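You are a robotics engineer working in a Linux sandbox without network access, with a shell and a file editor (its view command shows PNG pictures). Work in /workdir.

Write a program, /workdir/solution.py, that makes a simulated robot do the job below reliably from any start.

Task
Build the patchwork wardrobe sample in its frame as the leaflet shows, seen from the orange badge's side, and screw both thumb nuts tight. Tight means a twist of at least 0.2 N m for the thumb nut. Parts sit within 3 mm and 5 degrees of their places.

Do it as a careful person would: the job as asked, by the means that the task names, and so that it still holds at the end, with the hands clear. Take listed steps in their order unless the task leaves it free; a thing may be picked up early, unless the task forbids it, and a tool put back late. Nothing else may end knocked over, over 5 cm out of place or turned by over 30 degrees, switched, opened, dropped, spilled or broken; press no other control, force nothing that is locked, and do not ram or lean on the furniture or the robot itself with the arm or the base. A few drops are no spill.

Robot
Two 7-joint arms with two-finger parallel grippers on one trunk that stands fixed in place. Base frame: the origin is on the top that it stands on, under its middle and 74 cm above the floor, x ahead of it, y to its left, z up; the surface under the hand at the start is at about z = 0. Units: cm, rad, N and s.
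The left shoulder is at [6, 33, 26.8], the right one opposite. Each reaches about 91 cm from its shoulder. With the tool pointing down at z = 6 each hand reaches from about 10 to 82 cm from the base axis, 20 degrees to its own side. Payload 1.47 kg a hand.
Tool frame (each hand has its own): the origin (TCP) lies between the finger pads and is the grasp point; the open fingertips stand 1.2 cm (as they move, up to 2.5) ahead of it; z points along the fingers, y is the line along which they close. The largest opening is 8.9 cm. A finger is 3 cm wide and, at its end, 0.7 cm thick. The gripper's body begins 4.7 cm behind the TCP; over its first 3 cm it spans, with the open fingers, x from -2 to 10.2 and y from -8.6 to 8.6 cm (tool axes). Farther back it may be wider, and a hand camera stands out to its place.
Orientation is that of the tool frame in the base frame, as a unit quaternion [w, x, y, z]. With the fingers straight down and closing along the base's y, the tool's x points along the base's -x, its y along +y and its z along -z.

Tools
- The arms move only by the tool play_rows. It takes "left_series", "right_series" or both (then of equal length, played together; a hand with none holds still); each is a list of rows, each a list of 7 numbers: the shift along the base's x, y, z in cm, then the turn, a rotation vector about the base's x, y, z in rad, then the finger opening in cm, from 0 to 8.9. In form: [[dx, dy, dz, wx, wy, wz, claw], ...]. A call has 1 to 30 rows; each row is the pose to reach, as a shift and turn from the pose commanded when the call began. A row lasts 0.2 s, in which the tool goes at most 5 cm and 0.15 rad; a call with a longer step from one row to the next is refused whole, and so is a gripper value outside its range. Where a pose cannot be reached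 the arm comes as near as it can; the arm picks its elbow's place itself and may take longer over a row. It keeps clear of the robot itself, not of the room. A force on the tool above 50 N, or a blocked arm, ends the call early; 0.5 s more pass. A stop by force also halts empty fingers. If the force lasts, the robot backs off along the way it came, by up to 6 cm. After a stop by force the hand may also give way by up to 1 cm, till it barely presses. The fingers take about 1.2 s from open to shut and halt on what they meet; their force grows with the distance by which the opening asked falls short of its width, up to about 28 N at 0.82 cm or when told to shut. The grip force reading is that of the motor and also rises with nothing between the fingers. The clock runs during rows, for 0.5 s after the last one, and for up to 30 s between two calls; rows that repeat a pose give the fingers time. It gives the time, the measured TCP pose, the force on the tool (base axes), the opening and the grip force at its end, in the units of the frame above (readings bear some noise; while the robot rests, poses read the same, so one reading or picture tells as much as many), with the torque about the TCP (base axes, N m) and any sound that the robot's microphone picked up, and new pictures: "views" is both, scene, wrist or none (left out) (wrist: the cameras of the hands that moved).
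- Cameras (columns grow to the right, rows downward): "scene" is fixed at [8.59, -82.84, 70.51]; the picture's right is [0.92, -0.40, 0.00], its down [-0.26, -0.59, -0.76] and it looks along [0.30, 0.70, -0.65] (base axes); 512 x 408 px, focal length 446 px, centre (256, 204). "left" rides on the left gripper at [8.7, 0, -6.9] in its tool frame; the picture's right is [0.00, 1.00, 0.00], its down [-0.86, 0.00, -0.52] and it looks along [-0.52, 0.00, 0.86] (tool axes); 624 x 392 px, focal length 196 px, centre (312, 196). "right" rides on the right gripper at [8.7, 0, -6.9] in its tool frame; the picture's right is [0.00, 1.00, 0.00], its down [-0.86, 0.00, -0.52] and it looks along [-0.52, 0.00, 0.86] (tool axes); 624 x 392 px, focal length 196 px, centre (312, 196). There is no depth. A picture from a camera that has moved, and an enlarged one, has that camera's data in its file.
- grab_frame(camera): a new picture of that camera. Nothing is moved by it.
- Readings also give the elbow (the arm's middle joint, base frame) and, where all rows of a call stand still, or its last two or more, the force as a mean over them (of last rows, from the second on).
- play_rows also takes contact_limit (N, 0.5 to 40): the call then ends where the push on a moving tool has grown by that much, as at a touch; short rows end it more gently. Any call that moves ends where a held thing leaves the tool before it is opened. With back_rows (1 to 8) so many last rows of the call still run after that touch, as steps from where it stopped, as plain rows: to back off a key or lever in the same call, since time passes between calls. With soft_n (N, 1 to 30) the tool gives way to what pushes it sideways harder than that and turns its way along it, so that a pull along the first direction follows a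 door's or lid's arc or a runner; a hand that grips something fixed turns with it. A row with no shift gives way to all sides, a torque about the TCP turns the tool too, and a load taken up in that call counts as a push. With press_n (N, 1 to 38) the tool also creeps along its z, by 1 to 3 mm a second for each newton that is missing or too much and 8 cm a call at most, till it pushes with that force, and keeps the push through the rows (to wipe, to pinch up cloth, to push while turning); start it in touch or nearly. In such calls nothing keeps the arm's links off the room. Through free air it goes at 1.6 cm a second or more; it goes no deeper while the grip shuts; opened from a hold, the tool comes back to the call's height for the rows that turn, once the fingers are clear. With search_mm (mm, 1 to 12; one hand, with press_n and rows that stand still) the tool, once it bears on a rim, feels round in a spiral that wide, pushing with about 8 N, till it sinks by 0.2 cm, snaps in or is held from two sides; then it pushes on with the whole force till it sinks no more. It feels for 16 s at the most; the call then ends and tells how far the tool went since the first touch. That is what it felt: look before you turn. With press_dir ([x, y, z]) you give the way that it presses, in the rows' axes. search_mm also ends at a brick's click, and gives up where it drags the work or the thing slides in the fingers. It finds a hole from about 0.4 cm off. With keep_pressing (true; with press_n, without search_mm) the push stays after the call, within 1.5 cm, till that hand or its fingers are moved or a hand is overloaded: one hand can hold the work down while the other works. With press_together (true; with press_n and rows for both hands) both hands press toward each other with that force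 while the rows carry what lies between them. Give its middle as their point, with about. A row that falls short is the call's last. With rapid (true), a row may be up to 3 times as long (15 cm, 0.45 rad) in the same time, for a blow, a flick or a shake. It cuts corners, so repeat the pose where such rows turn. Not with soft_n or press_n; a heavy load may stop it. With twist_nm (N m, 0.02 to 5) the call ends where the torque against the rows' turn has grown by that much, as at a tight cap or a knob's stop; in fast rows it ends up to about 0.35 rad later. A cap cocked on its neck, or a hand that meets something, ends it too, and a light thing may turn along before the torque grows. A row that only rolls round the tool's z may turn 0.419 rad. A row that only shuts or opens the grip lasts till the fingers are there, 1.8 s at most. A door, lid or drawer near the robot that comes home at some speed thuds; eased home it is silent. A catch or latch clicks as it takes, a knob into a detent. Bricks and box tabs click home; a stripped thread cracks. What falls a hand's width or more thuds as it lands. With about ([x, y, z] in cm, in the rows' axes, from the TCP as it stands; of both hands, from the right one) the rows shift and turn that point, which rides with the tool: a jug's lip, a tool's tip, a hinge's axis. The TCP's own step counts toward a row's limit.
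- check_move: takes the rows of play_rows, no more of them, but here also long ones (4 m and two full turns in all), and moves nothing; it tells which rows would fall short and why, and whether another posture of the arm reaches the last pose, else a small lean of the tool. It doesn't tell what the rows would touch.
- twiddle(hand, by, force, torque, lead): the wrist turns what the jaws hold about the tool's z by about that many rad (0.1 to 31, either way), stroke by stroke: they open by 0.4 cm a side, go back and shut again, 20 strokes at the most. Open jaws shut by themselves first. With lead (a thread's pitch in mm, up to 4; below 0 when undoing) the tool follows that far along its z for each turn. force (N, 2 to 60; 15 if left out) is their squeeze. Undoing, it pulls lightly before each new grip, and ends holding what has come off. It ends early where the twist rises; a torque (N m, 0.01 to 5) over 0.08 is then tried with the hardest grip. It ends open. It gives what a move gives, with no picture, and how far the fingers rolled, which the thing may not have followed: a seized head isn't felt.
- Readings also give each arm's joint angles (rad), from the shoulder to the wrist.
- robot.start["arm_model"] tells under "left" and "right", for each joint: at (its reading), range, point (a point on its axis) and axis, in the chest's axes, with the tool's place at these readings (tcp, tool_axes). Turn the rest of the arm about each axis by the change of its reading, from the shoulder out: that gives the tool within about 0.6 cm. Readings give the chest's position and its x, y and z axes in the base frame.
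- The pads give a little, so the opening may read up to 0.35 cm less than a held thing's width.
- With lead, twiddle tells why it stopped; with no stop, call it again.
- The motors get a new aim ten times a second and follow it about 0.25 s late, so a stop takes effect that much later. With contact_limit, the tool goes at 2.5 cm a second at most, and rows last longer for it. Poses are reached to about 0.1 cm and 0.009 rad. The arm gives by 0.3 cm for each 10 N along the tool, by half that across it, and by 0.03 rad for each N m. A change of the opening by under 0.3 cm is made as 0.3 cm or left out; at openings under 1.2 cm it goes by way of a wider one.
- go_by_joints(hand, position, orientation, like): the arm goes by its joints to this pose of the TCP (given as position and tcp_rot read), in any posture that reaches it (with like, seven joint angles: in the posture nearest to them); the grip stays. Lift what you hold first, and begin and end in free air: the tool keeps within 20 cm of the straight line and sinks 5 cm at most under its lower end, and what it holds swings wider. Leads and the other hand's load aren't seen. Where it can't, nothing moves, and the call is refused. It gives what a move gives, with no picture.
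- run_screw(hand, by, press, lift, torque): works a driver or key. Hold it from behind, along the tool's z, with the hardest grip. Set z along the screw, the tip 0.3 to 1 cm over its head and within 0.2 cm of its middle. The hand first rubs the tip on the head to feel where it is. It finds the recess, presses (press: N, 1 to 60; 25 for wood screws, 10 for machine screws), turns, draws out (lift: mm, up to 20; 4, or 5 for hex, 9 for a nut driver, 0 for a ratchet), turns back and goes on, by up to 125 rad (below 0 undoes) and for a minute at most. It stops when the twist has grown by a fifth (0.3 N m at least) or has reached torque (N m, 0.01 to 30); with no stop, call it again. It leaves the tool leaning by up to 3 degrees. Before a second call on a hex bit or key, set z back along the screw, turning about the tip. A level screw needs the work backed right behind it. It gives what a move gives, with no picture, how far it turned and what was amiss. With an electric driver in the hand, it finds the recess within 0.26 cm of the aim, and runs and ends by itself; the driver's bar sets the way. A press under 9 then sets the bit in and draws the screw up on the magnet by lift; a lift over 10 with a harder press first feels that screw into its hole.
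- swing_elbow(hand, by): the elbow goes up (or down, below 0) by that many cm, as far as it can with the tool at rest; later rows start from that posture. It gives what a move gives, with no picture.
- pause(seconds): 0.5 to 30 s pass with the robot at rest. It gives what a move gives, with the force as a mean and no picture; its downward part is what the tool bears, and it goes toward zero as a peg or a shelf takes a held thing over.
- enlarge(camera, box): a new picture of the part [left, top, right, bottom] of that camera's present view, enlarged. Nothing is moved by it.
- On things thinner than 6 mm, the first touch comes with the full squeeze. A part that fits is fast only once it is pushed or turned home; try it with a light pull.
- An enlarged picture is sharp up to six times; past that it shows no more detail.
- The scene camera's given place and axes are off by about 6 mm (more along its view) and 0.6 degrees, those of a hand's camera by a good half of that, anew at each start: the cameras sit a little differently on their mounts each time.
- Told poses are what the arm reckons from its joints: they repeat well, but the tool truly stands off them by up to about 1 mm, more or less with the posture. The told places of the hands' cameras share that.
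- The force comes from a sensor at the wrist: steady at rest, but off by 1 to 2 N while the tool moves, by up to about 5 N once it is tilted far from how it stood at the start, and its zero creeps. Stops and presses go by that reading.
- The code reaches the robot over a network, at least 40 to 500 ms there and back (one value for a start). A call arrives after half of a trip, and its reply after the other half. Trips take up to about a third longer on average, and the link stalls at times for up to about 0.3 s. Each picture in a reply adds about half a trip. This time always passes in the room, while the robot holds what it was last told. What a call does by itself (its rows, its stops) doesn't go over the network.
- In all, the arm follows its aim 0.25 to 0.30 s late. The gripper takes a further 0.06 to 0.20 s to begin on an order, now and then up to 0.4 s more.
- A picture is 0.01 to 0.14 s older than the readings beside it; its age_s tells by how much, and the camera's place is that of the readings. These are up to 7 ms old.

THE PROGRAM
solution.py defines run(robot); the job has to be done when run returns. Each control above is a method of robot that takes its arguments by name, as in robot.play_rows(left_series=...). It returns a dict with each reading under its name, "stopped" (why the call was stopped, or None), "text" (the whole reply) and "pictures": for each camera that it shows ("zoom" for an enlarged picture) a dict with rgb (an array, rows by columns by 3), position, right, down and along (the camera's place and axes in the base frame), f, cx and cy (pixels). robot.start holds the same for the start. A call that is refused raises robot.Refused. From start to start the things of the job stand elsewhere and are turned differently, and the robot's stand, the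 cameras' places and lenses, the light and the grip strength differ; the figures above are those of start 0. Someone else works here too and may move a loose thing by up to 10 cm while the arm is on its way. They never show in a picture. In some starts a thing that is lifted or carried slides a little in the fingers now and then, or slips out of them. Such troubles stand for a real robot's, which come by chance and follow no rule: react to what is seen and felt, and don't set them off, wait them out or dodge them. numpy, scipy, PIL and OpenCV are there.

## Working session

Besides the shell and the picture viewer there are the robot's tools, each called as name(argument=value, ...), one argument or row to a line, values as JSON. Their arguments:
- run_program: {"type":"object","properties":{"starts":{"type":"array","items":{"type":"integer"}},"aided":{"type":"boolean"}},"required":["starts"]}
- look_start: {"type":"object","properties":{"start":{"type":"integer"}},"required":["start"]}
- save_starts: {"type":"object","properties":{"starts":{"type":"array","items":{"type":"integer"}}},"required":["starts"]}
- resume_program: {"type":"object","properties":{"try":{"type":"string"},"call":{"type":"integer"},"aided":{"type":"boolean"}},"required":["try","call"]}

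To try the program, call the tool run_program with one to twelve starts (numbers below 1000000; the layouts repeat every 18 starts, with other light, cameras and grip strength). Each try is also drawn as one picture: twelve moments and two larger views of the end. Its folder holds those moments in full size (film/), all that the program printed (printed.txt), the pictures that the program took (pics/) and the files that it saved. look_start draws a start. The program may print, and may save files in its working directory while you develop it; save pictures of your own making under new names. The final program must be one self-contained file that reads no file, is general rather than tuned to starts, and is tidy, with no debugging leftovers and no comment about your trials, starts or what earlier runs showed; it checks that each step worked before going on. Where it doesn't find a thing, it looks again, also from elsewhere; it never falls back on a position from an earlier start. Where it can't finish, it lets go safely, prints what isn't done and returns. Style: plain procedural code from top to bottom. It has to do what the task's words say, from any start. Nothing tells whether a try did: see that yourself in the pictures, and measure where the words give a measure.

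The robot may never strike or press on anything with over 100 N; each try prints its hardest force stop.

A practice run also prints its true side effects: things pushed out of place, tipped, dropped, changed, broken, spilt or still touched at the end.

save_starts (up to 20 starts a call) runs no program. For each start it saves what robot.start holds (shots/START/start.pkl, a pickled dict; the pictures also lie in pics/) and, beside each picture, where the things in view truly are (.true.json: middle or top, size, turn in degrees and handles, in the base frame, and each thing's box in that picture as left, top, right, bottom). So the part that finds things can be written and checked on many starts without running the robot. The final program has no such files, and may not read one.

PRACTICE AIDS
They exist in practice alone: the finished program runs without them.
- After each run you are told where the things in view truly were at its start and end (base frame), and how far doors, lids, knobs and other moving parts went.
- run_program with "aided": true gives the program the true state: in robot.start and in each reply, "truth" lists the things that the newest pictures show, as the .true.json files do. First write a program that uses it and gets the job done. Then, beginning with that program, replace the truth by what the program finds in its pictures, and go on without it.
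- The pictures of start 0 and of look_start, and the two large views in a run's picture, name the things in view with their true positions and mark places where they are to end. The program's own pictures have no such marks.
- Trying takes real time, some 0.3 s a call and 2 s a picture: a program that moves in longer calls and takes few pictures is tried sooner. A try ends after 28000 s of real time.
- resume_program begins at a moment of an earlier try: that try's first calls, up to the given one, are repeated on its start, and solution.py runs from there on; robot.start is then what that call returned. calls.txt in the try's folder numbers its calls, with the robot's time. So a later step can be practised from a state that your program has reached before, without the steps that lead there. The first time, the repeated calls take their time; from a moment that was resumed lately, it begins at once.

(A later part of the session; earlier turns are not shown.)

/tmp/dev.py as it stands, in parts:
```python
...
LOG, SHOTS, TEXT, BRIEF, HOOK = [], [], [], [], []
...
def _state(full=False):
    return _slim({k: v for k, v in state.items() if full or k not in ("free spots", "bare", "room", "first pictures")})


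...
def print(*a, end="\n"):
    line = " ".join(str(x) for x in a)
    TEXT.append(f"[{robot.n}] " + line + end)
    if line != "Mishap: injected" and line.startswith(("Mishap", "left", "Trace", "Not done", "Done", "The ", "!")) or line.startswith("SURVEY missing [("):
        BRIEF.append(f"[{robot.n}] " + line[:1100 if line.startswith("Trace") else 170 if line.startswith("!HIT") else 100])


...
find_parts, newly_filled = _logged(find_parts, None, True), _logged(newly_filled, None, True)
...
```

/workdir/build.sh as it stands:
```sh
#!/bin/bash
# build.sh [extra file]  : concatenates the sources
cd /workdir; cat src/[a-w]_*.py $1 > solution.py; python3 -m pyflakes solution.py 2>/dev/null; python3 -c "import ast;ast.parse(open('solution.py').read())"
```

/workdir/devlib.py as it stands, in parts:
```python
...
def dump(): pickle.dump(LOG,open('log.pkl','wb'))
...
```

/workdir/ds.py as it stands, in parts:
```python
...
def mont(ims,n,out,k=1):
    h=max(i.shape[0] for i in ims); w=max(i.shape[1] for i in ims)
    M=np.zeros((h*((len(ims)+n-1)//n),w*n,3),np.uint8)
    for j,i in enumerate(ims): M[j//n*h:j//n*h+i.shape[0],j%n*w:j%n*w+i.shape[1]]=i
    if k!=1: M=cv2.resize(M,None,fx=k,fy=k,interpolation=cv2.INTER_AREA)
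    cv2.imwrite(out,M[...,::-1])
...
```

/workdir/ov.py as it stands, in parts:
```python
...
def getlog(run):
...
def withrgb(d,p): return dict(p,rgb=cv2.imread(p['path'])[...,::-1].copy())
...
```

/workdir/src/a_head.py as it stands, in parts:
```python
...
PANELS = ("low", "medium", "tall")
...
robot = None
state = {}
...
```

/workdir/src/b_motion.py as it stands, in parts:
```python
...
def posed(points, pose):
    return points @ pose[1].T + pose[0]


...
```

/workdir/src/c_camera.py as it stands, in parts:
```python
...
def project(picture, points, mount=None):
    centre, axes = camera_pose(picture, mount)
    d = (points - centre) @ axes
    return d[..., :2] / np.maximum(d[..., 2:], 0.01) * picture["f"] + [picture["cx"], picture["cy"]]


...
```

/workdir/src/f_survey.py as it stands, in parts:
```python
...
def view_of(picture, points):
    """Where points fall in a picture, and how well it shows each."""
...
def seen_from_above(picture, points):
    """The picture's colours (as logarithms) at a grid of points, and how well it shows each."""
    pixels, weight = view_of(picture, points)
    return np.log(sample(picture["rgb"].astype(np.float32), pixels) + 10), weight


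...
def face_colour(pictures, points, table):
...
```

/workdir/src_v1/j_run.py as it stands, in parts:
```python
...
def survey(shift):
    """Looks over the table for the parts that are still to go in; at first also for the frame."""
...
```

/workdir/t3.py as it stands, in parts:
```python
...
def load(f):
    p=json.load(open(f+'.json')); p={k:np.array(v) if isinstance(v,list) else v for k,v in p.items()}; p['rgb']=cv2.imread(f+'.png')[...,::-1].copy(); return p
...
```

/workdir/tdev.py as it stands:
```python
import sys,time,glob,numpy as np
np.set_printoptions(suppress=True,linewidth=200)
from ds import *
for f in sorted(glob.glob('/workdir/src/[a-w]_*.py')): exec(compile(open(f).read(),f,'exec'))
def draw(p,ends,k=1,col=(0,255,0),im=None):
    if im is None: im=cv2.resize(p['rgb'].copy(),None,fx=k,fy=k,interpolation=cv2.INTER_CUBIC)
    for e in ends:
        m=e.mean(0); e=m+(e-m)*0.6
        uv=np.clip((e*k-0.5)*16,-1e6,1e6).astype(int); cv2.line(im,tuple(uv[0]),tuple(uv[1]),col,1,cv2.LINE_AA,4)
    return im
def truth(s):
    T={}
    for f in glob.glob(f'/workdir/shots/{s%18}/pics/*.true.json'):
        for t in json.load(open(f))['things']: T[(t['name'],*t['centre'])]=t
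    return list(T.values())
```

```bash
cd /workdir; grep -E "SURVEY|GONE" runs/040_start181/dev.txt | head -5 | cut -c1-200; python3 - <<'E'
import sys; sys.argv=['x']
from ov import *
d,L=getlog('040_start181')
S=[e for e in L if e['tag']=='step']
print([(p['kind'],p['colour'],p['pose'][0].round(1).tolist(),round(float(p['score']),2),p['dev']) for p in S[0]['state']['parts'] if p['kind'] in('tall','medium','low')])
e=[e for e in L if e['tag']=='find_parts'][0]
state.update(e['state']); P=[withrgb(d,p) for p in e['pictures']]
print(state['table'])
parts=find_parts(P,e['args'][1])
for c in sorted(state['choices'],key=lambda c:-c['score']):
    if np.linalg.norm(c['position'][:2]-[30.8,-35.1])<3: print(c['kind'],c['colour'],c['rest'],c['position'].round(1),round(float(c['score']),2),c['dev'])
pt=np.array([[30.8,-35.1,7.4]]); ims=[]
for p in sorted(P,key=lambda p:-view_of(p,pt)[1][0])[:6]:
    c=project(p,pt)[0].astype(int); im=cv2.copyMakeBorder(p['rgb'],100,100,130,130,0)[c[1]:c[1]+200,c[0]:c[0]+260]; ims.append(cv2.resize(im,None,fx=1.5,fy=1.5))
mont(ims,3,'/tmp/a.png',1)
E
```

```text
[97] SURVEY missing [('tall', 'red')] [('strip', 0.39), ('nut', 0.38), ('nut', 0.35)]
[2025] !GONE low [18. 18.  3.]
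[('medium', 'white', [24.2, 27.8, 5.0], 0.58, (np.float64(-0.4), array([0.12, 0.13, 0.5 ], dtype=float32), np.float64(-0.7))), ('medium', 'red', [29.0, 27.0, 5.0], 0.57, (np.float64(-0.4), array([0.35, 0.17, 0.16], dtype=float32), np.float64(-0.4))), ('low', 'brown', [25.8, 53.5, 2.8], 0.55, (np.float64(-0.34), array([0.35, 0.4 , 0.01], dtype=float32), np.float64(-0.6))), ('low', 'white', [35.8, -42.2, 2.8], 0.51, (np.float64(-0.1), array([0.08, 0.04, 0.31], dtype=float32), np.float64(0.5))), ('tall', 'white', [25.8, -34.5, 7.4], 0.47, (np.float64(-0.4), array([0.12, 0.16, 0.27], dtype=float32), np.float64(0.4))), ('low', 'dark', [18.5, 17.8, 2.8], 0.43, (np.float64(-0.4), array([0.15, 0.12, 0.  ], dtype=float32), np.float64(-0.3))), ('tall', 'dark', [33.8, 26.5, 7.4], 0.43, (np.float64(-0.4), array([ 0.16,  0.14, -0.05], dtype=float32), np.float64(-0.4))), ('medium', 'brown', [21.0, -34.0, 5.0], 0.39, (np.float64(-0.4), array([0.36, 0.41, 0.02], dtype=float32), np.float64(-0.7)))]
{'right': array([5.189653 , 5.267148 , 5.3074937], dtype=float32), 'left': array([4.883926, 4.99679 , 5.05642 ], dtype=float32)}
tall white table [ 30.5 -35.    6.8] 0.33 (np.float64(-0.2), array([0.08, 0.04, 0.31], dtype=float32), np.float64(0.5))
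tall dark table [ 30.5 -35.    6.8] 0.24 (np.float64(-0.2), array([0.08, 0.04, 0.31], dtype=float32), np.float64(1.4))
low dark table [ 30.2 -35.    2.8] 0.23 (np.float64(-0.18), array([ 0.14,  0.15, -0.15], dtype=float32), np.float64(-0.5))
tall white table [ 30.8 -32.2   6.8] 0.14 (np.float64(-0.15), array([0.08, 0.04, 0.26], dtype=float32), np.float64(0.7))
tall dark table [ 30.8 -32.2   6.8] 0.09 (np.float64(-0.15), array([0.08, 0.04, 0.26], dtype=float32), np.float64(1.2))
tall red table [ 30.5 -35.    6.8] 0.06 (np.float64(-0.2), array([0.08, 0.04, 0.31], dtype=float32), np.float64(3.2))
low brown table [ 31.8 -35.2   2.8] 0.03 (np.float64(-0.17), array([ 0.34,  0.39, -0.8 ], dtype=float32), np.float64(2.0))
low brown table [ 29.  -34.5   2.8] 0.03 (np.float64(0.19), array([ 0.24,  0.3 , -0.07], dtype=float32), np.float64(0.9))
strip brass table [ 31.5 -35.    1.2] 0.02 (np.float64(-0.14), array([ 0.35,  0.44, -0.87], dtype=float32), np.float64(2.5))
medium brown table [ 29.5 -34.7   4.4] -0.01 (np.float64(0.11), array([ 0.24,  0.26, -0.02], dtype=float32), np.float64(1.2))
low white table [ 30.2 -35.    2.8] -0.01 (np.float64(-0.18), array([ 0.14,  0.15, -0.15], dtype=float32), np.float64(2.4))
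medium red table [ 29.5 -34.7   4.4] -0.03 (np.float64(0.11), array([ 0.24,  0.26, -0.02], dtype=float32), np.float64(1.4))
low brown table [ 30.2 -35.    2.8] -0.05 (np.float64(-0.18), array([ 0.14,  0.15, -0.15], dtype=float32), np.float64(2.8))
low dark table [ 29.  -34.5   2.8] -0.06 (np.float64(0.19), array([ 0.24,  0.3 , -0.07], dtype=float32), np.float64(1.8))
tall red table [ 30.8 -32.2   6.8] -0.1 (np.float64(-0.15), array([0.08, 0.04, 0.26], dtype=float32), np.float64(3.1))
medium white table [ 29.5 -34.7   4.4] -0.15 (np.float64(0.11), array([ 0.24,  0.26, -0.02], dtype=float32), np.float64(2.6))
tall white rack [ 30.5 -35.    7.4] -0.18 (np.float64(0.6), array([0.08, 0.04, 0.31], dtype=float32), np.float64(0.5))
low white table [ 29.  -34.5   2.8] -0.2 (np.float64(0.19), array([ 0.24,  0.3 , -0.07], dtype=float32), np.float64(3.1))
low dark table [ 31.8 -35.2   2.8] -0.22 (np.float64(-0.17), array([ 0.34,  0.39, -0.8 ], dtype=float32), np.float64(4.5))
tall dark rack [ 30.5 -35.    7.4] -0.27 (np.float64(0.6), array([0.08, 0.04, 0.31], dtype=float32), np.float64(1.4))
low brown rack [ 29.2 -34.5   3.4] -0.4 (np.float64(0.6), array([ 0.26,  0.32, -0.06], dtype=float32), np.float64(0.7))
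tall red rack [ 30.5 -35.    7.4] -0.45 (np.float64(0.6), array([0.08, 0.04, 0.31], dtype=float32), np.float64(3.2))
low white table [ 31.8 -35.2   2.8] -0.47 (np.float64(-0.17), array([ 0.34,  0.39, -0.8 ], dtype=float32), np.float64(7.0))
low brown rack [ 29.  -36.    3.4] -0.47 (np.float64(0.6), array([ 0.22,  0.28, -0.05], dtype=float32), np.float64(1.2))
low dark rack [ 29.  -36.    3.4] -0.49 (np.float64(0.6), array([ 0.22,  0.28, -0.05], dtype=float32), np.float64(1.4))
low dark rack [ 29.2 -34.5   3.4] -0.54 (np.float64(0.6), array([ 0.26,  0.32, -0.06], dtype=float32), np.float64(2.0))
low white rack [ 29.  -36.    3.4] -0.63 (np.float64(0.6), array([ 0.22,  0.28, -0.05], dtype=float32), np.float64(2.8))
low white rack [ 29.2 -34.5   3.4] -0.66 (np.float64(0.6), array([ 0.26,  0.32, -0.06], dtype=float32), np.float64(3.3))
```

View /tmp/a.png

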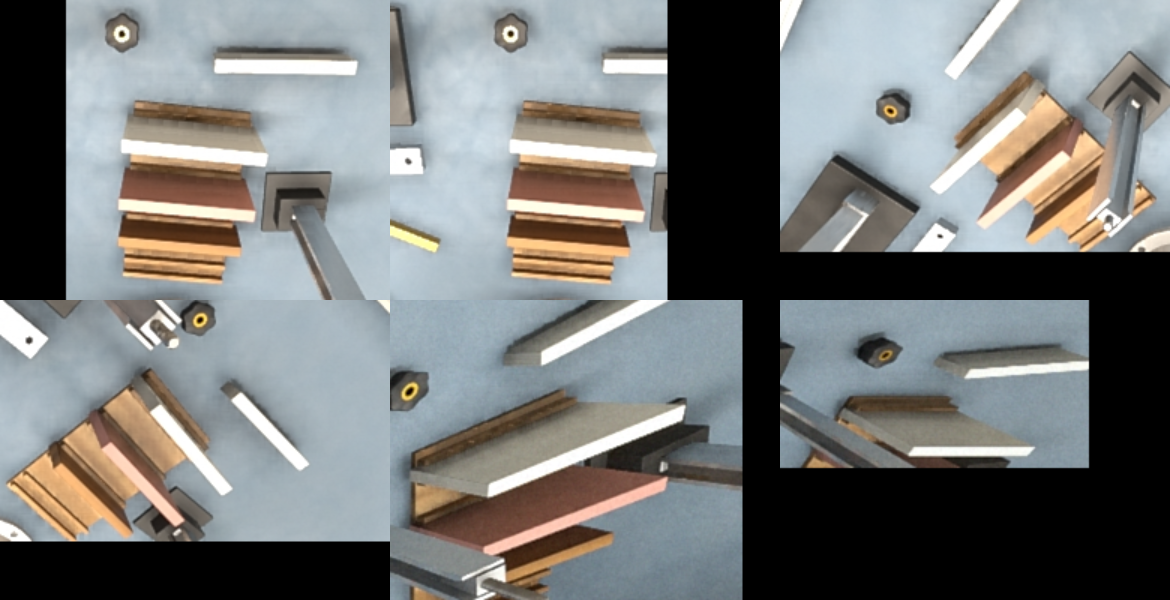

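```bash
cd /workdir; python3 - <<'E'
import pickle,glob,numpy as np,collections
np.set_printoptions(suppress=True,linewidth=200)
R={}
for f in sorted(glob.glob('runs/0[2-4]*/log.pkl')):
    s=int(f.split('start')[1].split('/')[0])
    if s in R: continue
    try: L=pickle.load(open(f,'rb'))
    except Exception as e: continue
    S=[e for e in L if isinstance(e,dict) and e.get('tag')=='step' and 'first parts' in e['state']]
    if S: R[s]=S[0]['state']
print(len(R))
g=np.array([[st['table'][h][1] for h in('right','left')] for st in R.values()]); print(np.sort(g.ravel()).round(2)[::4], g.max())
print([(s,round(float(st['table'][h][1]),2)) for s,st in R.items() for h in('right','left') if st['table'][h][1]>5.15 or st['table'][h][1]<4.6])
for s,st in R.items():
    if len(st['first parts'])!=20: print('count',s,len(st['first parts']))
    for t,su in R.items():
        if t>s and t%18==s%18:
            for k,c,p in st['first parts']:
                m=[(k2,c2) for k2,c2,q in su['first parts'] if np.linalg.norm(p[0][:2]-q[0][:2])<2]
                if m and (k,c) not in m: print(s,t,k,c,m)
E
```

```text
53
[4.51 4.58 4.66 4.69 4.7  4.73 4.77 4.78 4.79 4.82 4.82 4.83 4.85 4.86 4.86 4.88 4.89 4.89 4.91 4.91 4.93 4.95 4.96 5.   5.   5.04 5.07] 5.267148
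[(103, 4.58), (94, 4.54), (149, 4.57), (167, 4.51), (173, 4.54), (177, 4.59), (181, 5.27)]
73 181 tall red [('tall', 'white')]
91 181 tall red [('tall', 'white')]
109 181 tall red [('tall', 'white')]
127 181 tall red [('tall', 'white')]
count 181 19
```

save_starts(
  starts=[181,300,301,302,303,304,305,306,307,308,309,310,311,312,313,314,315,316,317,318],
)

```text
shots/181: start.pkl, pics/000_scene.true.json, pics/000_right.true.json, pics/000_left.true.json
shots/300: start.pkl, pics/000_scene.true.json, pics/000_right.true.json, pics/000_left.true.json
shots/301: start.pkl, pics/000_scene.true.json, pics/000_right.true.json, pics/000_left.true.json
shots/302: start.pkl, pics/000_scene.true.json, pics/000_right.true.json, pics/000_left.true.json
shots/303: start.pkl, pics/000_scene.true.json, pics/000_right.true.json, pics/000_left.true.json
shots/304: start.pkl, pics/000_scene.true.json, pics/000_right.true.json, pics/000_left.true.json
shots/305: start.pkl, pics/000_scene.true.json, pics/000_right.true.json, pics/000_left.true.json
shots/306: start.pkl, pics/000_scene.true.json, pics/000_right.true.json, pics/000_left.true.json
shots/307: start.pkl, pics/000_scene.true.json, pics/000_right.true.json, pics/000_left.true.json
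shots/308: start.pkl, pics/000_scene.true.json, pics/000_right.true.json, pics/000_left.true.json
shots/309: start.pkl, pics/000_scene.true.json, pics/000_right.true.json, pics/000_left.true.json
shots/310: start.pkl, pics/000_scene.true.json, pics/000_right.true.json, pics/000_left.true.json
shots/311: start.pkl, pics/000_scene.true.json, pics/000_right.true.json, pics/000_left.true.json
shots/312: start.pkl, pics/000_scene.true.json, pics/000_right.true.json, pics/000_left.true.json
shots/313: start.pkl, pics/000_scene.true.json, pics/000_right.true.json, pics/000_left.true.json
shots/314: start.pkl, pics/000_scene.true.json, pics/000_right.true.json, pics/000_left.true.json
shots/315: start.pkl, pics/000_scene.true.json, pics/000_right.true.json, pics/000_left.true.json
shots/316: start.pkl, pics/000_scene.true.json, pics/000_right.true.json, pics/000_left.true.json
shots/317: start.pkl, pics/000_scene.true.json, pics/000_right.true.json, pics/000_left.true.json
shots/318: start.pkl, pics/000_scene.true.json, pics/000_right.true.json, pics/000_left.true.json
```

save_starts(
  starts=[319,320,321,322,323,324,325,326,327,328,329,330,331,332,333,334,335,336,337,338],
)

```text
shots/319: start.pkl, pics/000_scene.true.json, pics/000_right.true.json, pics/000_left.true.json
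shots/320: start.pkl, pics/000_scene.true.json, pics/000_right.true.json, pics/000_left.true.json
shots/321: start.pkl, pics/000_scene.true.json, pics/000_right.true.json, pics/000_left.true.json
shots/322: start.pkl, pics/000_scene.true.json, pics/000_right.true.json, pics/000_left.true.json
shots/323: start.pkl, pics/000_scene.true.json, pics/000_right.true.json, pics/000_left.true.json
shots/324: start.pkl, pics/000_scene.true.json, pics/000_right.true.json, pics/000_left.true.json
shots/325: start.pkl, pics/000_scene.true.json, pics/000_right.true.json, pics/000_left.true.json
shots/326: start.pkl, pics/000_scene.true.json, pics/000_right.true.json, pics/000_left.true.json
shots/327: start.pkl, pics/000_scene.true.json, pics/000_right.true.json, pics/000_left.true.json
shots/328: start.pkl, pics/000_scene.true.json, pics/000_right.true.json, pics/000_left.true.json
shots/329: start.pkl, pics/000_scene.true.json, pics/000_right.true.json, pics/000_left.true.json
shots/330: start.pkl, pics/000_scene.true.json, pics/000_right.true.json, pics/000_left.true.json
shots/331: start.pkl, pics/000_scene.true.json, pics/000_right.true.json, pics/000_left.true.json
shots/332: start.pkl, pics/000_scene.true.json, pics/000_right.true.json, pics/000_left.true.json
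shots/333: start.pkl, pics/000_scene.true.json, pics/000_right.true.json, pics/000_left.true.json
shots/334: start.pkl, pics/000_scene.true.json, pics/000_right.true.json, pics/000_left.true.json
shots/335: start.pkl, pics/000_scene.true.json, pics/000_right.true.json, pics/000_left.true.json
shots/336: start.pkl, pics/000_scene.true.json, pics/000_right.true.json, pics/000_left.true.json
shots/337: start.pkl, pics/000_scene.true.json, pics/000_right.true.json, pics/000_left.true.json
shots/338: start.pkl, pics/000_scene.true.json, pics/000_right.true.json, pics/000_left.true.json
```

save_starts(
  starts=[339,340,341,342,343,344,345,346,347,348,349,350,351,352,353,354,355,356,357,358],
)

```text
shots/339: start.pkl, pics/000_scene.true.json, pics/000_right.true.json, pics/000_left.true.json
shots/340: start.pkl, pics/000_scene.true.json, pics/000_right.true.json, pics/000_left.true.json
shots/341: start.pkl, pics/000_scene.true.json, pics/000_right.true.json, pics/000_left.true.json
shots/342: start.pkl, pics/000_scene.true.json, pics/000_right.true.json, pics/000_left.true.json
shots/343: start.pkl, pics/000_scene.true.json, pics/000_right.true.json, pics/000_left.true.json
shots/344: start.pkl, pics/000_scene.true.json, pics/000_right.true.json, pics/000_left.true.json
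shots/345: start.pkl, pics/000_scene.true.json, pics/000_right.true.json, pics/000_left.true.json
shots/346: start.pkl, pics/000_scene.true.json, pics/000_right.true.json, pics/000_left.true.json
shots/347: start.pkl, pics/000_scene.true.json, pics/000_right.true.json, pics/000_left.true.json
shots/348: start.pkl, pics/000_scene.true.json, pics/000_right.true.json, pics/000_left.true.json
shots/349: start.pkl, pics/000_scene.true.json, pics/000_right.true.json, pics/000_left.true.json
shots/350: start.pkl, pics/000_scene.true.json, pics/000_right.true.json, pics/000_left.true.json
shots/351: start.pkl, pics/000_scene.true.json, pics/000_right.true.json, pics/000_left.true.json
shots/352: start.pkl, pics/000_scene.true.json, pics/000_right.true.json, pics/000_left.true.json
shots/353: start.pkl, pics/000_scene.true.json, pics/000_right.true.json, pics/000_left.true.json
shots/354: start.pkl, pics/000_scene.true.json, pics/000_right.true.json, pics/000_left.true.json
shots/355: start.pkl, pics/000_scene.true.json, pics/000_right.true.json, pics/000_left.true.json
shots/356: start.pkl, pics/000_scene.true.json, pics/000_right.true.json, pics/000_left.true.json
shots/357: start.pkl, pics/000_scene.true.json, pics/000_right.true.json, pics/000_left.true.json
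shots/358: start.pkl, pics/000_scene.true.json, pics/000_right.true.json, pics/000_left.true.json
```

```bash
cd /workdir; cat > t32.py <<'E'
# table brightness of saved starts
import pickle,glob,numpy as np
out=[]
for f in glob.glob('shots/*/start.pkl'):
    s=int(f.split('/')[1]); P=pickle.load(open(f,'rb'))['pictures']; v=[]
    for h in('right','left'):
        c=np.log(P[h]['rgb'][:260].reshape(-1,3).astype(float)+10); b=c[:,2]-c[:,0]; m=np.median(c[b>np.percentile(b,70)],0); v.append(round(float(m[1]),2))
    out.append((s,*v))
print(sorted(out,key=lambda o:-max(o[1:]))[:12]); print(sorted(out,key=lambda o:min(o[1:]))[:8]); print(len(out))
E
python3 t32.py; cat ds.py | head -20; cat ov.py | head -30
```

```text
[(181, 5.21, 4.92), (344, 5.17, 5.02), (0, 5.09, 4.83), (308, 5.06, 5.0), (331, 4.91, 5.05), (9, 5.05, 4.89), (14, 4.98, 5.03), (8, 5.02, 4.78), (322, 5.01, 5.0), (354, 4.82, 5.0), (335, 4.95, 5.0), (309, 4.99, 4.89)]
[(356, 4.74, 4.54), (347, 4.73, 4.58), (315, 4.94, 4.62), (13, 4.84, 4.63), (307, 4.65, 4.86), (349, 4.88, 4.65), (352, 4.66, 4.7), (305, 4.71, 4.67)]
78
import pickle,glob,json,numpy as np,cv2
def load(s):
    f=glob.glob(f'/workdir/runs/01[234]_start{s}/log.pkl')[0]
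    return pickle.load(open(f,'rb'))
def mont(ims,n,out,k=1):
    h=max(i.shape[0] for i in ims); w=max(i.shape[1] for i in ims)
    M=np.zeros((h*((len(ims)+n-1)//n),w*n,3),np.uint8)
    for j,i in enumerate(ims): M[j//n*h:j//n*h+i.shape[0],j%n*w:j%n*w+i.shape[1]]=i
    if k!=1: M=cv2.resize(M,None,fx=k,fy=k,interpolation=cv2.INTER_AREA)
    cv2.imwrite(out,M[...,::-1])
def scatter(sets,xr,yr,size=420):
    im=np.full((size,size,3),255,np.uint8)
    f=lambda x,y:(int((x-xr[0])/(xr[1]-xr[0])*size),int(size-(y-yr[0])/(yr[1]-yr[0])*size))
    for v in np.arange(-4,4,.5):
        cv2.line(im,f(v,yr[0]),f(v,yr[1]),(0,0,0) if v==0 else (220,220,220)); cv2.line(im,f(xr[0],v),f(xr[1],v),(0,0,0) if v==0 else (220,220,220))
    for X,c in sets:
        for x,y in X: cv2.circle(im,f(x,y),2,c,-1)
    return im
from tdev import *
def getlog(run):
    d=glob.glob(f'/workdir/runs/{run}*')[0]; L=pickle.load(open(d+'/log.pkl','rb'))
    fs=sorted([f for f in glob.glob(d+'/pics/*.json') if 'true' not in f],key=lambda f:int(f.split('/')[-1].split('_')[0]))
    K=np.array([[*j['position'],*j['right'],j['cx']/50,j['cy']/50,j['f']/50] for j in (json.load(open(f)) for f in fs)]); at=0
    ps=[p for e in L for p in e.get('pictures',[])+[q for s,_ in e.get('shots',[]) for q in s]]; seen={}
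    for p in sorted(ps,key=lambda p:int(p['file'].split('_')[0])):
        if p['file'] not in seen:
            e=np.abs(K-[*p['position'],*p['right'],p['cx']/50,p['cy']/50,p['f']/50]).sum(1)[at:]
            at+=int(np.flatnonzero(e<max(e.min(),0)+1e-3)[0]) if e.min()>2e-3 else int(np.flatnonzero(e<2e-3)[0]); seen[p['file']]=fs[at][:-4]+'png'; at=min(at+1,len(fs)-1)
        p['path']=seen[p['file']]
    return d,L
def withrgb(d,p): return dict(p,rgb=cv2.imread(p['path'])[...,::-1].copy())
def firstpics(d,L):
    e=[e for e in L if e['tag']=='step'][-1]; P=e['state'].get('first pictures')
    if not P or 'path' not in P[0]: P=[e for e in L if e['tag']=='find_parts'][0]['pictures']
    return [withrgb(d,p) for p in P]
```

```bash
cd /workdir; cat src/x_dev.py > /tmp/dev.py; cat >> /tmp/dev.py <<'E'


def do_one(steps):
    LOG.append(dict(tag="step", call=robot.n, state=_state(True), args=()))
    raise SystemExit
E
./build.sh /tmp/dev.py
```

```text
(no output)
```

run_program(
  starts=[344,308,331,322,354,356,347,315],
)

```text
start 344: the program ran to its end; ended at 135 s after 95 calls; force stops 0; side effects: none; picture: runs/046_start344/film.png
truly, at the start (base frame, cm): grooved stile middle [35.9, 15.5, 10.6], turned -98.0 degrees; grooved stile middle [37.2, -69.6, 10.6], turned -85.0 degrees; tall panel middle [44.7, 4.5, 4.0], turned -90.0 degrees; trim strip middle [54.0, -3.3, 0.6], turned 50.0 degrees; medium panel middle [30.4, -57.5, 2.8], turned -97.0 degrees; trim strip middle [17.7, -30.5, 0.6], turned 173.0 degrees; low panel middle [11.8, -67.7, 1.4], turned -128.0 degrees; medium panel middle [39.9, 4.6, 2.8], turned -90.0 degrees; trim strip middle [45.9, -48.9, 0.6], turned -173.0 degrees; tall panel middle [39.9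, -58.6, 4.0], turned -97.0 degrees; trim strip middle [25.4, -21.1, 0.6], turned 120.0 degrees; low panel middle [49.4, 8.9, 1.4], turned 98.0 degrees; medium panel middle [35.1, 4.6, 2.8], turned -90.0 degrees; trim strip middle [8.2, -18.6, 0.6], turned -153.0 degrees; low panel middle [17.4, -8.6, 1.4], turned 42.0 degrees; trim strip middle [9.8, -42.8, 0.6], turned 20.0 degrees
truly, at the end (base frame, cm): grooved stile middle [35.9, 15.5, 10.6], turned -98.0 degrees; grooved stile middle [37.2, -69.6, 10.6], turned -85.0 degrees; tall panel middle [44.7, 4.5, 4.0], turned -90.0 degrees; trim strip middle [54.0, -3.3, 0.6], turned 50.0 degrees; medium panel middle [30.4, -57.5, 2.8], turned -97.0 degrees; trim strip middle [17.7, -30.5, 0.6], turned 173.0 degrees; low panel middle [11.8, -67.7, 1.4], turned -128.0 degrees; medium panel middle [39.9, 4.6, 2.8], turned -90.0 degrees; trim strip middle [45.9, -48.9, 0.6], turned -173.0 degrees; tall panel middle [39.9, -58.6, 4.0], turned -97.0 degrees; trim strip middle [25.4, -21.1, 0.6], turned 120.0 degrees; low panel middle [49.4, 8.9, 1.4], turned 98.0 degrees; medium panel middle [35.1, 4.6, 2.8], turned -90.0 degrees; trim strip middle [8.2, -18.6, 0.6], turned -153.0 degrees; low panel middle [17.4, -8.6, 1.4], turned 42.0 degrees; trim strip middle [9.8, -42.8, 0.6], turned 20.0 degrees

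start 308: the program ran to its end; ended at 130 s after 96 calls; force stops 0; side effects: none; picture: runs/046_start308/film.png
truly, at the start (base frame, cm): grooved stile middle [35.9, 15.6, 10.6], turned -98.0 degrees; grooved stile middle [37.2, -69.6, 10.6], turned -85.0 degrees; tall panel middle [44.7, 4.6, 4.0], turned -90.0 degrees; trim strip middle [54.0, -3.3, 0.6], turned 50.0 degrees; medium panel middle [30.4, -57.5, 2.8], turned -97.0 degrees; trim strip middle [17.7, -30.5, 0.6], turned 173.0 degrees; low panel middle [11.9, -67.7, 1.4], turned -128.0 degrees; medium panel middle [39.9, 4.6, 2.8], turned -90.0 degrees; trim strip middle [45.9, -48.9, 0.6], turned -173.0 degrees; tall panel middle [39.9, -58.5, 4.0], turned -97.0 degrees; trim strip middle [25.4, -21.1, 0.6], turned 120.0 degrees; low panel middle [49.4, 9.0, 1.4], turned 98.0 degrees; medium panel middle [35.1, 4.6, 2.8], turned -90.0 degrees; low panel middle [17.4, -8.6, 1.4], turned 42.0 degrees; trim strip middle [9.8, -42.8, 0.6], turned 20.0 degrees; tall panel middle [35.1, -58.0, 4.0], turned -97.0 degrees
truly, at the end (base frame, cm): grooved stile middle [35.9, 15.6, 10.6], turned -98.0 degrees; grooved stile middle [37.2, -69.6, 10.6], turned -85.0 degrees; tall panel middle [44.7, 4.6, 4.0], turned -90.0 degrees; trim strip middle [54.0, -3.3, 0.6], turned 50.0 degrees; medium panel middle [30.4, -57.5, 2.8], turned -97.0 degrees; trim strip middle [17.7, -30.5, 0.6], turned 173.0 degrees; low panel middle [11.9, -67.7, 1.4], turned -128.0 degrees; medium panel middle [39.9, 4.6, 2.8], turned -90.0 degrees; trim strip middle [45.9, -48.9, 0.6], turned -173.0 degrees; tall panel middle [39.9, -58.5, 4.0], turned -97.0 degrees; trim strip middle [25.4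, -21.1, 0.6], turned 120.0 degrees; low panel middle [49.4, 9.0, 1.4], turned 98.0 degrees; medium panel middle [35.1, 4.6, 2.8], turned -90.0 degrees; trim strip middle [9.8, -42.8, 0.6], turned 20.0 degrees; tall panel middle [35.1, -58.0, 4.0], turned -97.0 degrees; top rail middle [31.6, -26.0, 0.7], turned -90.0 degrees

start 331: the program ran to its end; ended at 126 s after 98 calls; force stops 0; side effects: none; picture: runs/046_start331/film.png
truly, at the start (base frame, cm): grooved stile middle [51.9, 34.3, 10.6], turned -82.0 degrees; grooved stile middle [38.8, -55.1, 10.6], turned -72.0 degrees; tall panel middle [52.6, 22.5, 4.0], turned -74.0 degrees; trim strip middle [17.2, 16.8, 0.6], turned -69.0 degrees; medium panel middle [28.5, -40.7, 2.8], turned -92.0 degrees; trim strip middle [22.7, 1.8, 0.6], turned -113.0 degrees; low panel middle [17.1, -28.0, 1.4], turned -83.0 degrees; medium panel middle [48.0, 21.1, 2.8], turned -74.0 degrees; trim strip middle [23.1, -24.1, 0.6], turned -93.0 degrees; tall panel middle [38.1, -41.1, 4.0], turned -92.0 degrees; trim strip middle [54.9, -10.6, 0.6], turned -3.0 degrees; low panel middle [18.6, 37.8, 1.4], turned 177.0 degrees; medium panel middle [43.4, 19.8, 2.8], turned -74.0 degrees; trim strip middle [18.4, -10.4, 0.6], turned -107.0 degrees; low panel middle [34.2, 17.2, 2.0], turned -74.0 degrees; trim strip middle [10.4, 6.1, 0.6], turned 96.0 degrees
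truly, at the end (base frame, cm): grooved stile middle [51.9, 34.3, 10.6], turned -82.0 degrees; grooved stile middle [38.8, -55.1, 10.6], turned -72.0 degrees; tall panel middle [52.6, 22.5, 4.0], turned -74.0 degrees; trim strip middle [17.2, 16.8, 0.6], turned -69.0 degrees; medium panel middle [28.5, -40.7, 2.8], turned -92.0 degrees; trim strip middle [22.7, 1.8, 0.6], turned -113.0 degrees; low panel middle [17.1, -28.0, 1.4], turned -83.0 degrees; medium panel middle [48.0, 21.1, 2.8], turned -74.0 degrees; trim strip middle [23.1, -24.1, 0.6], turned -93.0 degrees; tall panel middle [38.1, -41.1, 4.0], turned -92.0 degrees; trim strip middle [54.9, -10.6, 0.6], turned -3.0 degrees; low panel middle [18.6, 37.8, 1.4], turned 177.0 degrees; medium panel middle [43.4, 19.8, 2.8], turned -74.0 degrees; trim strip middle [18.4, -10.4, 0.6], turned -107.0 degrees; low panel middle [34.2, 17.2, 2.0], turned -74.0 degrees; trim strip middle [10.4, 6.1, 0.6], turned 96.0 degrees

start 322: the program ran to its end; ended at 122 s after 96 calls; force stops 0; side effects: none; picture: runs/046_start322/film.png
truly, at the start (base frame, cm): grooved stile middle [40.5, 16.8, 10.6], turned -83.0 degrees; grooved stile middle [36.4, -71.6, 10.6], turned -71.0 degrees; tall panel middle [43.5, 3.0, 4.0], turned -92.0 degrees; trim strip middle [12.3, -19.3, 0.6], turned 75.0 degrees; medium panel middle [31.4, -59.6, 2.8], turned -79.0 degrees; trim strip middle [13.7, -3.6, 0.6], turned 23.0 degrees; low panel middle [57.7, -32.3, 1.4], turned -179.0 degrees; medium panel middle [38.7, 3.2, 2.8], turned -92.0 degrees; trim strip middle [9.6, -58.0, 0.6], turned -110.0 degrees; tall panel middle [40.8, -57.7, 4.0], turned -79.0 degrees; trim strip middle [50.7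, 5.8, 0.6], turned -110.0 degrees; low panel middle [35.0, 25.2, 1.4], turned 10.0 degrees; medium panel middle [33.9, 3.3, 2.8], turned -92.0 degrees; trim strip middle [27.6, -15.2, 0.6], turned -92.0 degrees; low panel middle [19.3, -33.0, 1.4], turned 87.0 degrees; trim strip middle [21.8, -42.5, 0.6], turned 166.0 degrees
truly, at the end (base frame, cm): grooved stile middle [40.5, 16.8, 10.6], turned -83.0 degrees; grooved stile middle [36.4, -71.6, 10.6], turned -71.0 degrees; tall panel middle [43.5, 3.0, 4.0], turned -92.0 degrees; trim strip middle [12.3, -19.3, 0.6], turned 75.0 degrees; medium panel middle [31.4, -59.6, 2.8], turned -79.0 degrees; trim strip middle [13.7, -3.6, 0.6], turned 23.0 degrees; low panel middle [57.7, -32.3, 1.4], turned -179.0 degrees; medium panel middle [38.7, 3.2, 2.8], turned -92.0 degrees; trim strip middle [9.6, -58.0, 0.6], turned -110.0 degrees; tall panel middle [40.8, -57.7, 4.0], turned -79.0 degrees; trim strip middle [50.7, 5.8, 0.6], turned -110.0 degrees; low panel middle [35.0, 25.2, 1.4], turned 10.0 degrees; medium panel middle [33.9, 3.3, 2.8], turned -92.0 degrees; trim strip middle [27.6, -15.2, 0.6], turned -92.0 degrees; low panel middle [19.3, -33.0, 1.4], turned 87.0 degrees; trim strip middle [21.8, -42.5, 0.6], turned 166.0 degrees

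start 354: the program ran to its end; ended at 122 s after 95 calls; force stops 0; side effects: none; picture: runs/046_start354/film.png
truly, at the start (base frame, cm): grooved stile middle [37.4, 51.7, 10.6], turned -89.0 degrees; grooved stile middle [41.0, -31.6, 10.6], turned -100.0 degrees; tall panel middle [36.5, 41.3, 4.0], turned -92.0 degrees; trim strip middle [9.5, 16.6, 0.6], turned -89.0 degrees; medium panel middle [19.4, -21.6, 2.8], turned -75.0 degrees; trim strip middle [51.8, 2.5, 0.6], turned 71.0 degrees; low panel middle [34.5, -20.4, 1.4], turned 95.0 degrees; medium panel middle [31.7, 41.5, 2.8], turned -92.0 degrees; trim strip middle [12.9, 4.2, 0.6], turned 58.0 degrees; tall panel middle [28.6, -19.1, 4.0], turned -75.0 degrees; trim strip middle [14.8, 20.3, 0.6], turned -80.0 degrees; low panel middle [46.3, 46.1, 1.4], turned 121.0 degrees; medium panel middle [26.9, 41.6, 2.8], turned -92.0 degrees; trim strip middle [18.6, 7.8, 0.6], turned -91.0 degrees; low panel middle [54.5, 17.6, 1.4], turned 68.0 degrees; trim strip middle [22.6, 5.4, 0.6], turned -98.0 degrees
truly, at the end (base frame, cm): grooved stile middle [37.4, 51.7, 10.6], turned -89.0 degrees; grooved stile middle [41.0, -31.6, 10.6], turned -100.0 degrees; tall panel middle [36.5, 41.3, 4.0], turned -92.0 degrees; medium panel middle [19.4, -21.6, 2.8], turned -75.0 degrees; trim strip middle [51.8, 2.5, 0.6], turned 71.0 degrees; low panel middle [34.5, -20.4, 1.4], turned 95.0 degrees; medium panel middle [31.7, 41.5, 2.8], turned -92.0 degrees; trim strip middle [12.9, 4.2, 0.6], turned 58.0 degrees; tall panel middle [28.6, -19.1, 4.0], turned -75.0 degrees; trim strip middle [14.8, 20.3, 0.6], turned -80.0 degrees; low panel middle [46.3, 46.1, 1.4],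 turned 121.0 degrees; medium panel middle [26.9, 41.6, 2.8], turned -92.0 degrees; trim strip middle [18.6, 7.8, 0.6], turned -91.0 degrees; low panel middle [54.5, 17.6, 1.4], turned 68.0 degrees; trim strip middle [22.6, 5.4, 0.6], turned -98.0 degrees; tall panel middle [24.0, -20.3, 4.0], turned -75.0 degrees

start 356: the program ran to its end; ended at 122 s after 94 calls; force stops 0; side effects: none; picture: runs/046_start356/film.png
truly, at the start (base frame, cm): grooved stile middle [42.4, 41.0, 10.6], turned -97.0 degrees; grooved stile middle [40.4, -47.8, 10.6], turned -101.0 degrees; tall panel middle [42.8, 29.0, 4.0], turned -87.0 degrees; trim strip middle [23.9, 15.0, 0.6], turned -80.0 degrees; medium panel middle [22.7, -31.8, 2.8], turned -89.0 degrees; trim strip middle [18.4, 1.7, 0.6], turned 52.0 degrees; low panel middle [44.5, -34.1, 1.4], turned 41.0 degrees; medium panel middle [38.0, 28.7, 2.8], turned -87.0 degrees; trim strip middle [14.5, -22.3, 0.6], turned 24.0 degrees; tall panel middle [32.3, -31.6, 4.0], turned -89.0 degrees; trim strip middle [52.3, -2.4, 0.6], turned 90.0 degrees; low panel middle [30.4, 46.5, 1.4], turned 176.0 degrees; medium panel middle [33.2, 28.5, 2.8], turned -87.0 degrees; trim strip middle [14.4, 12.3, 0.6], turned -40.0 degrees; low panel middle [17.8, 43.0, 1.4], turned 89.0 degrees; trim strip middle [9.9, -7.9, 0.6], turned -163.0 degrees
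truly, at the end (base frame, cm): grooved stile middle [42.4, 41.0, 10.6], turned -97.0 degrees; grooved stile middle [40.4, -47.8, 10.6], turned -101.0 degrees; tall panel middle [42.8, 29.0, 4.0], turned -87.0 degrees; trim strip middle [23.9, 15.0, 0.6], turned -80.0 degrees; medium panel middle [22.7, -31.8, 2.8], turned -89.0 degrees; trim strip middle [18.4, 1.7, 0.6], turned 52.0 degrees; low panel middle [44.5, -34.1, 1.4], turned 41.0 degrees; medium panel middle [38.0, 28.7, 2.8], turned -87.0 degrees; trim strip middle [14.5, -22.3, 0.6], turned 24.0 degrees; tall panel middle [32.3, -31.6, 4.0], turned -89.0 degrees; trim strip middle [52.3, -2.4, 0.6], turned 90.0 degrees; low panel middle [30.4, 46.5, 1.4], turned 176.0 degrees; medium panel middle [33.2, 28.5, 2.8], turned -87.0 degrees; trim strip middle [14.4, 12.3, 0.6], turned -40.0 degrees; low panel middle [17.8, 43.0, 1.4], turned 89.0 degrees; trim strip middle [9.9, -7.9, 0.6], turned -163.0 degrees

start 347: the program ran to its end; ended at 129 s after 94 calls; force stops 0; side effects: none; picture: runs/046_start347/film.png
truly, at the start (base frame, cm): grooved stile middle [50.1, 27.6, 10.6], turned -124.0 degrees; grooved stile middle [33.8, -61.9, 10.6], turned -86.0 degrees; tall panel middle [48.7, 16.3, 4.0], turned -85.0 degrees; trim strip middle [14.8, -3.0, 0.6], turned 164.0 degrees; medium panel middle [34.5, -49.0, 2.8], turned -92.0 degrees; trim strip middle [16.4, -16.1, 0.6], turned -147.0 degrees; low panel middle [17.0, -28.4, 1.4], turned -93.0 degrees; medium panel middle [43.9, 15.9, 2.8], turned -85.0 degrees; trim strip middle [24.8, -31.1, 0.6], turned -99.0 degrees; tall panel middle [44.1, -49.4, 4.0], turned -92.0 degrees; trim strip middle [21.4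, 3.3, 0.6], turned 161.0 degrees; low panel middle [60.1, -8.4, 1.4], turned -71.0 degrees; medium panel middle [39.1, 15.5, 2.8], turned -85.0 degrees; trim strip middle [26.9, -18.3, 0.6], turned -91.0 degrees; low panel middle [13.3, 14.9, 1.4], turned 109.0 degrees; trim strip middle [52.4, -29.9, 0.6], turned -108.0 degrees
truly, at the end (base frame, cm): grooved stile middle [50.1, 27.6, 10.6], turned -124.0 degrees; grooved stile middle [33.8, -61.9, 10.6], turned -86.0 degrees; tall panel middle [48.7, 16.3, 4.0], turned -85.0 degrees; trim strip middle [14.8, -3.0, 0.6], turned 164.0 degrees; medium panel middle [34.5, -49.0, 2.8], turned -92.0 degrees; trim strip middle [16.4, -16.1, 0.6], turned -147.0 degrees; low panel middle [17.0, -28.4, 1.4], turned -93.0 degrees; medium panel middle [43.9, 15.9, 2.8], turned -85.0 degrees; trim strip middle [24.8, -31.1, 0.6], turned -99.0 degrees; tall panel middle [44.1, -49.4, 4.0], turned -92.0 degrees; trim strip middle [21.4, 3.3, 0.6], turned 161.0 degrees; low panel middle [60.1, -8.4, 1.4], turned -71.0 degrees; medium panel middle [39.1, 15.5, 2.8], turned -85.0 degrees; trim strip middle [26.9, -18.3, 0.6], turned -91.0 degrees; low panel middle [13.3, 14.9, 1.4], turned 109.0 degrees; trim strip middle [52.4, -29.9, 0.6], turned -108.0 degrees

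start 315: the program ran to its end; ended at 121 s after 96 calls; force stops 0; side effects: none; picture: runs/046_start315/film.png
truly, at the start (base frame, cm): grooved stile middle [35.4, 45.4, 10.6], turned -98.0 degrees; grooved stile middle [24.4, -41.7, 10.6], turned -97.0 degrees; tall panel middle [38.7, 27.5, 4.0], turned -90.0 degrees; trim strip middle [10.7, -2.4, 0.6], turned 102.0 degrees; medium panel middle [19.0, -29.6, 2.8], turned -92.0 degrees; trim strip middle [8.5, -12.0, 0.6], turned -178.0 degrees; low panel middle [15.8, -56.1, 1.4], turned -77.0 degrees; medium panel middle [33.9, 27.5, 2.8], turned -90.0 degrees; trim strip middle [5.5, 12.0, 0.6], turned 84.0 degrees; tall panel middle [28.6, -30.0, 4.0], turned -92.0 degrees; trim strip middle [13.7, 9.2, 0.6], turned -7.0 degrees; low panel middle [9.3, 25.4, 1.4], turned 4.0 degrees; medium panel middle [29.1, 27.6, 2.8], turned -90.0 degrees; trim strip middle [15.3, -1.9, 0.6], turned -99.0 degrees; low panel middle [19.9, 41.8, 1.4], turned 40.0 degrees; trim strip middle [42.2, 12.6, 0.6], turned -133.0 degrees
truly, at the end (base frame, cm): grooved stile middle [35.4, 45.4, 10.6], turned -98.0 degrees; grooved stile middle [24.4, -41.7, 10.6], turned -97.0 degrees; tall panel middle [38.7, 27.5, 4.0], turned -90.0 degrees; trim strip middle [10.7, -2.4, 0.6], turned 102.0 degrees; medium panel middle [19.0, -29.6, 2.8], turned -92.0 degrees; trim strip middle [8.5, -12.0, 0.6], turned -178.0 degrees; low panel middle [15.8, -56.1, 1.4], turned -77.0 degrees; medium panel middle [33.9, 27.5, 2.8], turned -90.0 degrees; trim strip middle [5.5, 12.0, 0.6], turned 84.0 degrees; tall panel middle [28.6, -30.0, 4.0], turned -92.0 degrees; trim strip middle [13.7, 9.2,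 0.6], turned -7.0 degrees; low panel middle [9.3, 25.4, 1.4], turned 4.0 degrees; medium panel middle [29.1, 27.6, 2.8], turned -90.0 degrees; trim strip middle [15.3, -1.9, 0.6], turned -99.0 degrees; low panel middle [19.9, 41.8, 1.4], turned 40.0 degrees; trim strip middle [42.2, 12.6, 0.6], turned -133.0 degrees
```

```bash
cd /workdir; ./build.sh src/x_dev.py; cat src/d_edges.py | sed -n 1,105p | grep -n "log\|def " ; grep -n "np.log" src/*.py; cat > t33.py <<'E'
# survey dataset: top and side colours of the panels, with true colours from the layout
from ov import *
import os
def dataset():
    if os.path.exists('/tmp/survey.pkl'): return pickle.load(open('/tmp/survey.pkl','rb'))
    ref={}
    for f in sorted(glob.glob('/workdir/runs/0[23]*/log.pkl')):
        s=int(f.split('start')[1].split('/')[0])
        if s%18 in ref: continue
        S=[e for e in pickle.load(open(f,'rb')) if isinstance(e,dict) and e.get('tag')=='step' and 'first parts' in e['state']]
        if S: ref[s%18]=S[0]['state']['first parts']
    D=[]
    for d in sorted(glob.glob('/workdir/runs/04[06]_*')):
        s=int(d.split('start')[1]); d,L=getlog(d.split('/')[-1]); e=[e for e in L if e['tag']=='find_parts'][0]
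        D.append((s,e['state'],[withrgb(d,p) for p in e['pictures']],ref.get(s%18),e['args'][1]))
    pickle.dump(D,open('/tmp/survey.pkl','wb')); return D
if __name__=='__main__':
  rows=[]
  for s,st,P,ref,wanted in dataset():
    state.update(st)
    for k,c,pose in ref:
        if k not in PANELS: continue
        top=face_colour(P,posed(np.linspace([-4.4,0,0],[4.4,0,0],9),pose),state['table']); V=[]
        for p in P:
            ray=(p['position']-pose[0])@pose[1]; side=np.sign(ray[1]); cos=abs(ray[1])/np.linalg.norm(ray)
            if cos>0.25:
                col,w=seen_from_above(p,posed(np.linspace([-4.4,.5*side,-1.0],[4.4,.5*side,-1.0],9),pose)[None]); V+=list(col[w>0.1]-state['table'][p['hand']])
        V=np.array(V)@np.float32([[1,0,0],[-1,1,1],[0,-1,0]]); rows.append((c,s,k,top,np.median(V,0),len(V)))
  for c in('white','dark','red','brown'):
    T=np.array([r[3] for r in rows if r[0]==c]); S=np.array([r[4] for r in rows if r[0]==c])
    print(c,'top',T.min(0).round(2),np.median(T,0).round(2),T.max(0).round(2),'side',S.min(0).round(2),np.median(S,0).round(2),S.max(0).round(2),min(r[5] for r in rows if r[0]==c))
E
python3 t33.py
```

```text
6:def strokes(corners, step):
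15:def oblong(x0, x1, y0, y1, z, step):
21:def ring(x, y, z, radius):
27:def placed(shape, position, angle):
31:def sample(image, pixels):
37:def in_view(picture, pixels, margin=3):
41:def find_edges(picture, ends, search, reach, bright):
73:def fit_outline(pictures, outline, guess, spread, rounds, bright=False, mount=None):
79:    def pixels(figures, picture, chosen=slice(None)):
82:    def misses(figures):
86:    def costs(figures):
88:        return np.r_[np.sign(miss) * np.sqrt(np.log1p(miss ** 2)), (figures - guess) / spread]
src/d_edges.py:88:        return np.r_[np.sign(miss) * np.sqrt(np.log1p(miss ** 2)), (figures - guess) / spread]
src/f_survey.py:104:    return np.log(sample(picture["rgb"].astype(np.float32), pixels) + 10), weight
src/k_lost.py:34:    then, now = (cv2.GaussianBlur(np.log(rgb.astype(np.float32) + 10), (0, 0), 0.8) - state["table"][picture["hand"]]
src/k_lost.py:125:    colours = cv2.GaussianBlur(np.log(picture["rgb"].astype(np.float32) + 10), (0, 0), 1.0)
white top [0.06 0.04 0.31] [0.13 0.14 0.52] [0.15 0.15 0.65] side [ 0.1   0.1  -0.67] [ 0.15  0.16 -0.32] [ 0.36  0.31 -0.02] 18
dark top [ 0.14  0.09 -0.28] [ 0.16  0.13 -0.09] [0.17 0.14 0.  ] side [ 0.09  0.06 -1.12] [ 0.13  0.1  -0.88] [ 0.17  0.14 -0.7 ] 32
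red top [0.12 0.15 0.1 ] [0.39 0.16 0.17] [0.42 0.19 0.27] side [ 0.47  0.22 -1.18] [ 0.49  0.26 -0.74] [ 0.54  0.33 -0.53] 18
brown top [ 0.34  0.39 -0.14] [ 0.38  0.44 -0.01] [0.42 0.53 0.04] side [ 0.29  0.24 -1.25] [ 0.52  0.53 -1.02] [ 0.57  0.66 -0.74] 22
```

```bash
cd /workdir; cat > t34.py <<'E'
from t33 import *
D=dataset()
for lo,hi,dz in ((.25,1,1.0),(.25,.6,.7),(.3,.7,.7),(.2,.5,1.2),(.3,.65,1.0)):
  rows=[]
  for s,st,P,ref,wanted in D:
    state.update(st)
    for k,c,pose in ref:
        if k not in PANELS: continue
        V=[]
        for p in P:
            ray=(p['position']-pose[0])@pose[1]; side=np.sign(ray[1]); cos=abs(ray[1])/np.hypot(ray[1],ray[2])
            if lo<cos<hi:
                col,w=seen_from_above(p,posed(np.linspace([-4.4,.5*side,-dz],[4.4,.5*side,-dz],9),pose)[None]); V+=list(col[w>0.1]-state['table'][p['hand']])
        V=np.array(V or [[9,0,9]])@np.float32([[1,0,0],[-1,1,1],[0,-1,0]]); rows.append((c,s,k,np.median(V,0),len(V)))
  print(lo,hi,dz)
  for c in('white','dark','red','brown'):
    S=np.array([r[3] for r in rows if r[0]==c])
    print('  ',c,S.min(0).round(2),np.median(S,0).round(2),S.max(0).round(2),min(r[4] for r in rows if r[0]==c))
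print([s for s,st,P,ref,w in D if ref is None])
E
python3 t34.py
```

```text
0.25 1 1.0
   white [ 0.1   0.1  -0.65] [ 0.15  0.16 -0.28] [ 0.35  0.31 -0.01] 18
   dark [ 0.09  0.06 -1.1 ] [ 0.13  0.1  -0.85] [ 0.17  0.14 -0.59] 33
   red [ 0.47  0.22 -1.18] [ 0.49  0.26 -0.73] [ 0.54  0.33 -0.53] 22
   brown [ 0.28  0.24 -1.21] [ 0.49  0.51 -1.01] [ 0.57  0.66 -0.74] 22
0.25 0.6 0.7
   white [ 0.1   0.1  -0.59] [ 0.15  0.16 -0.32] [0.35 0.32 0.05] 9
   dark [ 0.09  0.06 -1.3 ] [ 0.13  0.1  -0.88] [ 0.17  0.14 -0.56] 22
   red [ 0.47  0.22 -1.19] [ 0.5   0.26 -0.75] [ 0.55  0.34 -0.6 ] 18
   brown [ 0.29  0.2  -1.17] [ 0.49  0.54 -0.99] [ 0.58  0.65 -0.69] 15
0.3 0.7 0.7
   white [ 0.1   0.1  -0.63] [ 0.15  0.16 -0.26] [ 0.35  0.31 -0.  ] 9
   dark [ 0.09  0.06 -1.31] [ 0.14  0.1  -0.87] [ 0.17  0.14 -0.56] 22
   red [ 0.11  0.07 -1.19] [ 0.49  0.25 -0.72] [ 0.55  0.35 -0.38] 9
   brown [ 0.3   0.25 -1.17] [ 0.53  0.55 -1.01] [ 0.58  0.73 -0.68] 18
0.2 0.5 1.2
   white [ 0.09  0.09 -0.66] [ 0.15  0.16 -0.26] [ 0.36  0.33 -0.03] 6
   dark [ 0.07  0.05 -1.33] [ 0.13  0.1  -0.88] [ 0.16  0.13 -0.68] 13
   red [ 0.44 -9.   -1.19] [ 0.49  0.28 -0.83] [9.   0.36 0.  ] 1
   brown [ 0.22 -9.   -1.24] [ 0.49  0.48 -0.98] [9.   0.63 0.  ] 1
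0.3 0.65 1.0
   white [ 0.1   0.1  -0.67] [ 0.14  0.16 -0.31] [ 0.35  0.32 -0.01] 9
   dark [ 0.08  0.04 -1.32] [ 0.13  0.1  -0.89] [ 0.17  0.14 -0.68] 18
   red [ 0.11  0.07 -1.18] [ 0.49  0.25 -0.89] [ 0.54  0.33 -0.41] 9
   brown [ 0.27  0.2  -1.25] [ 0.51  0.54 -1.01] [ 0.57  0.66 -0.74] 10
[]
```

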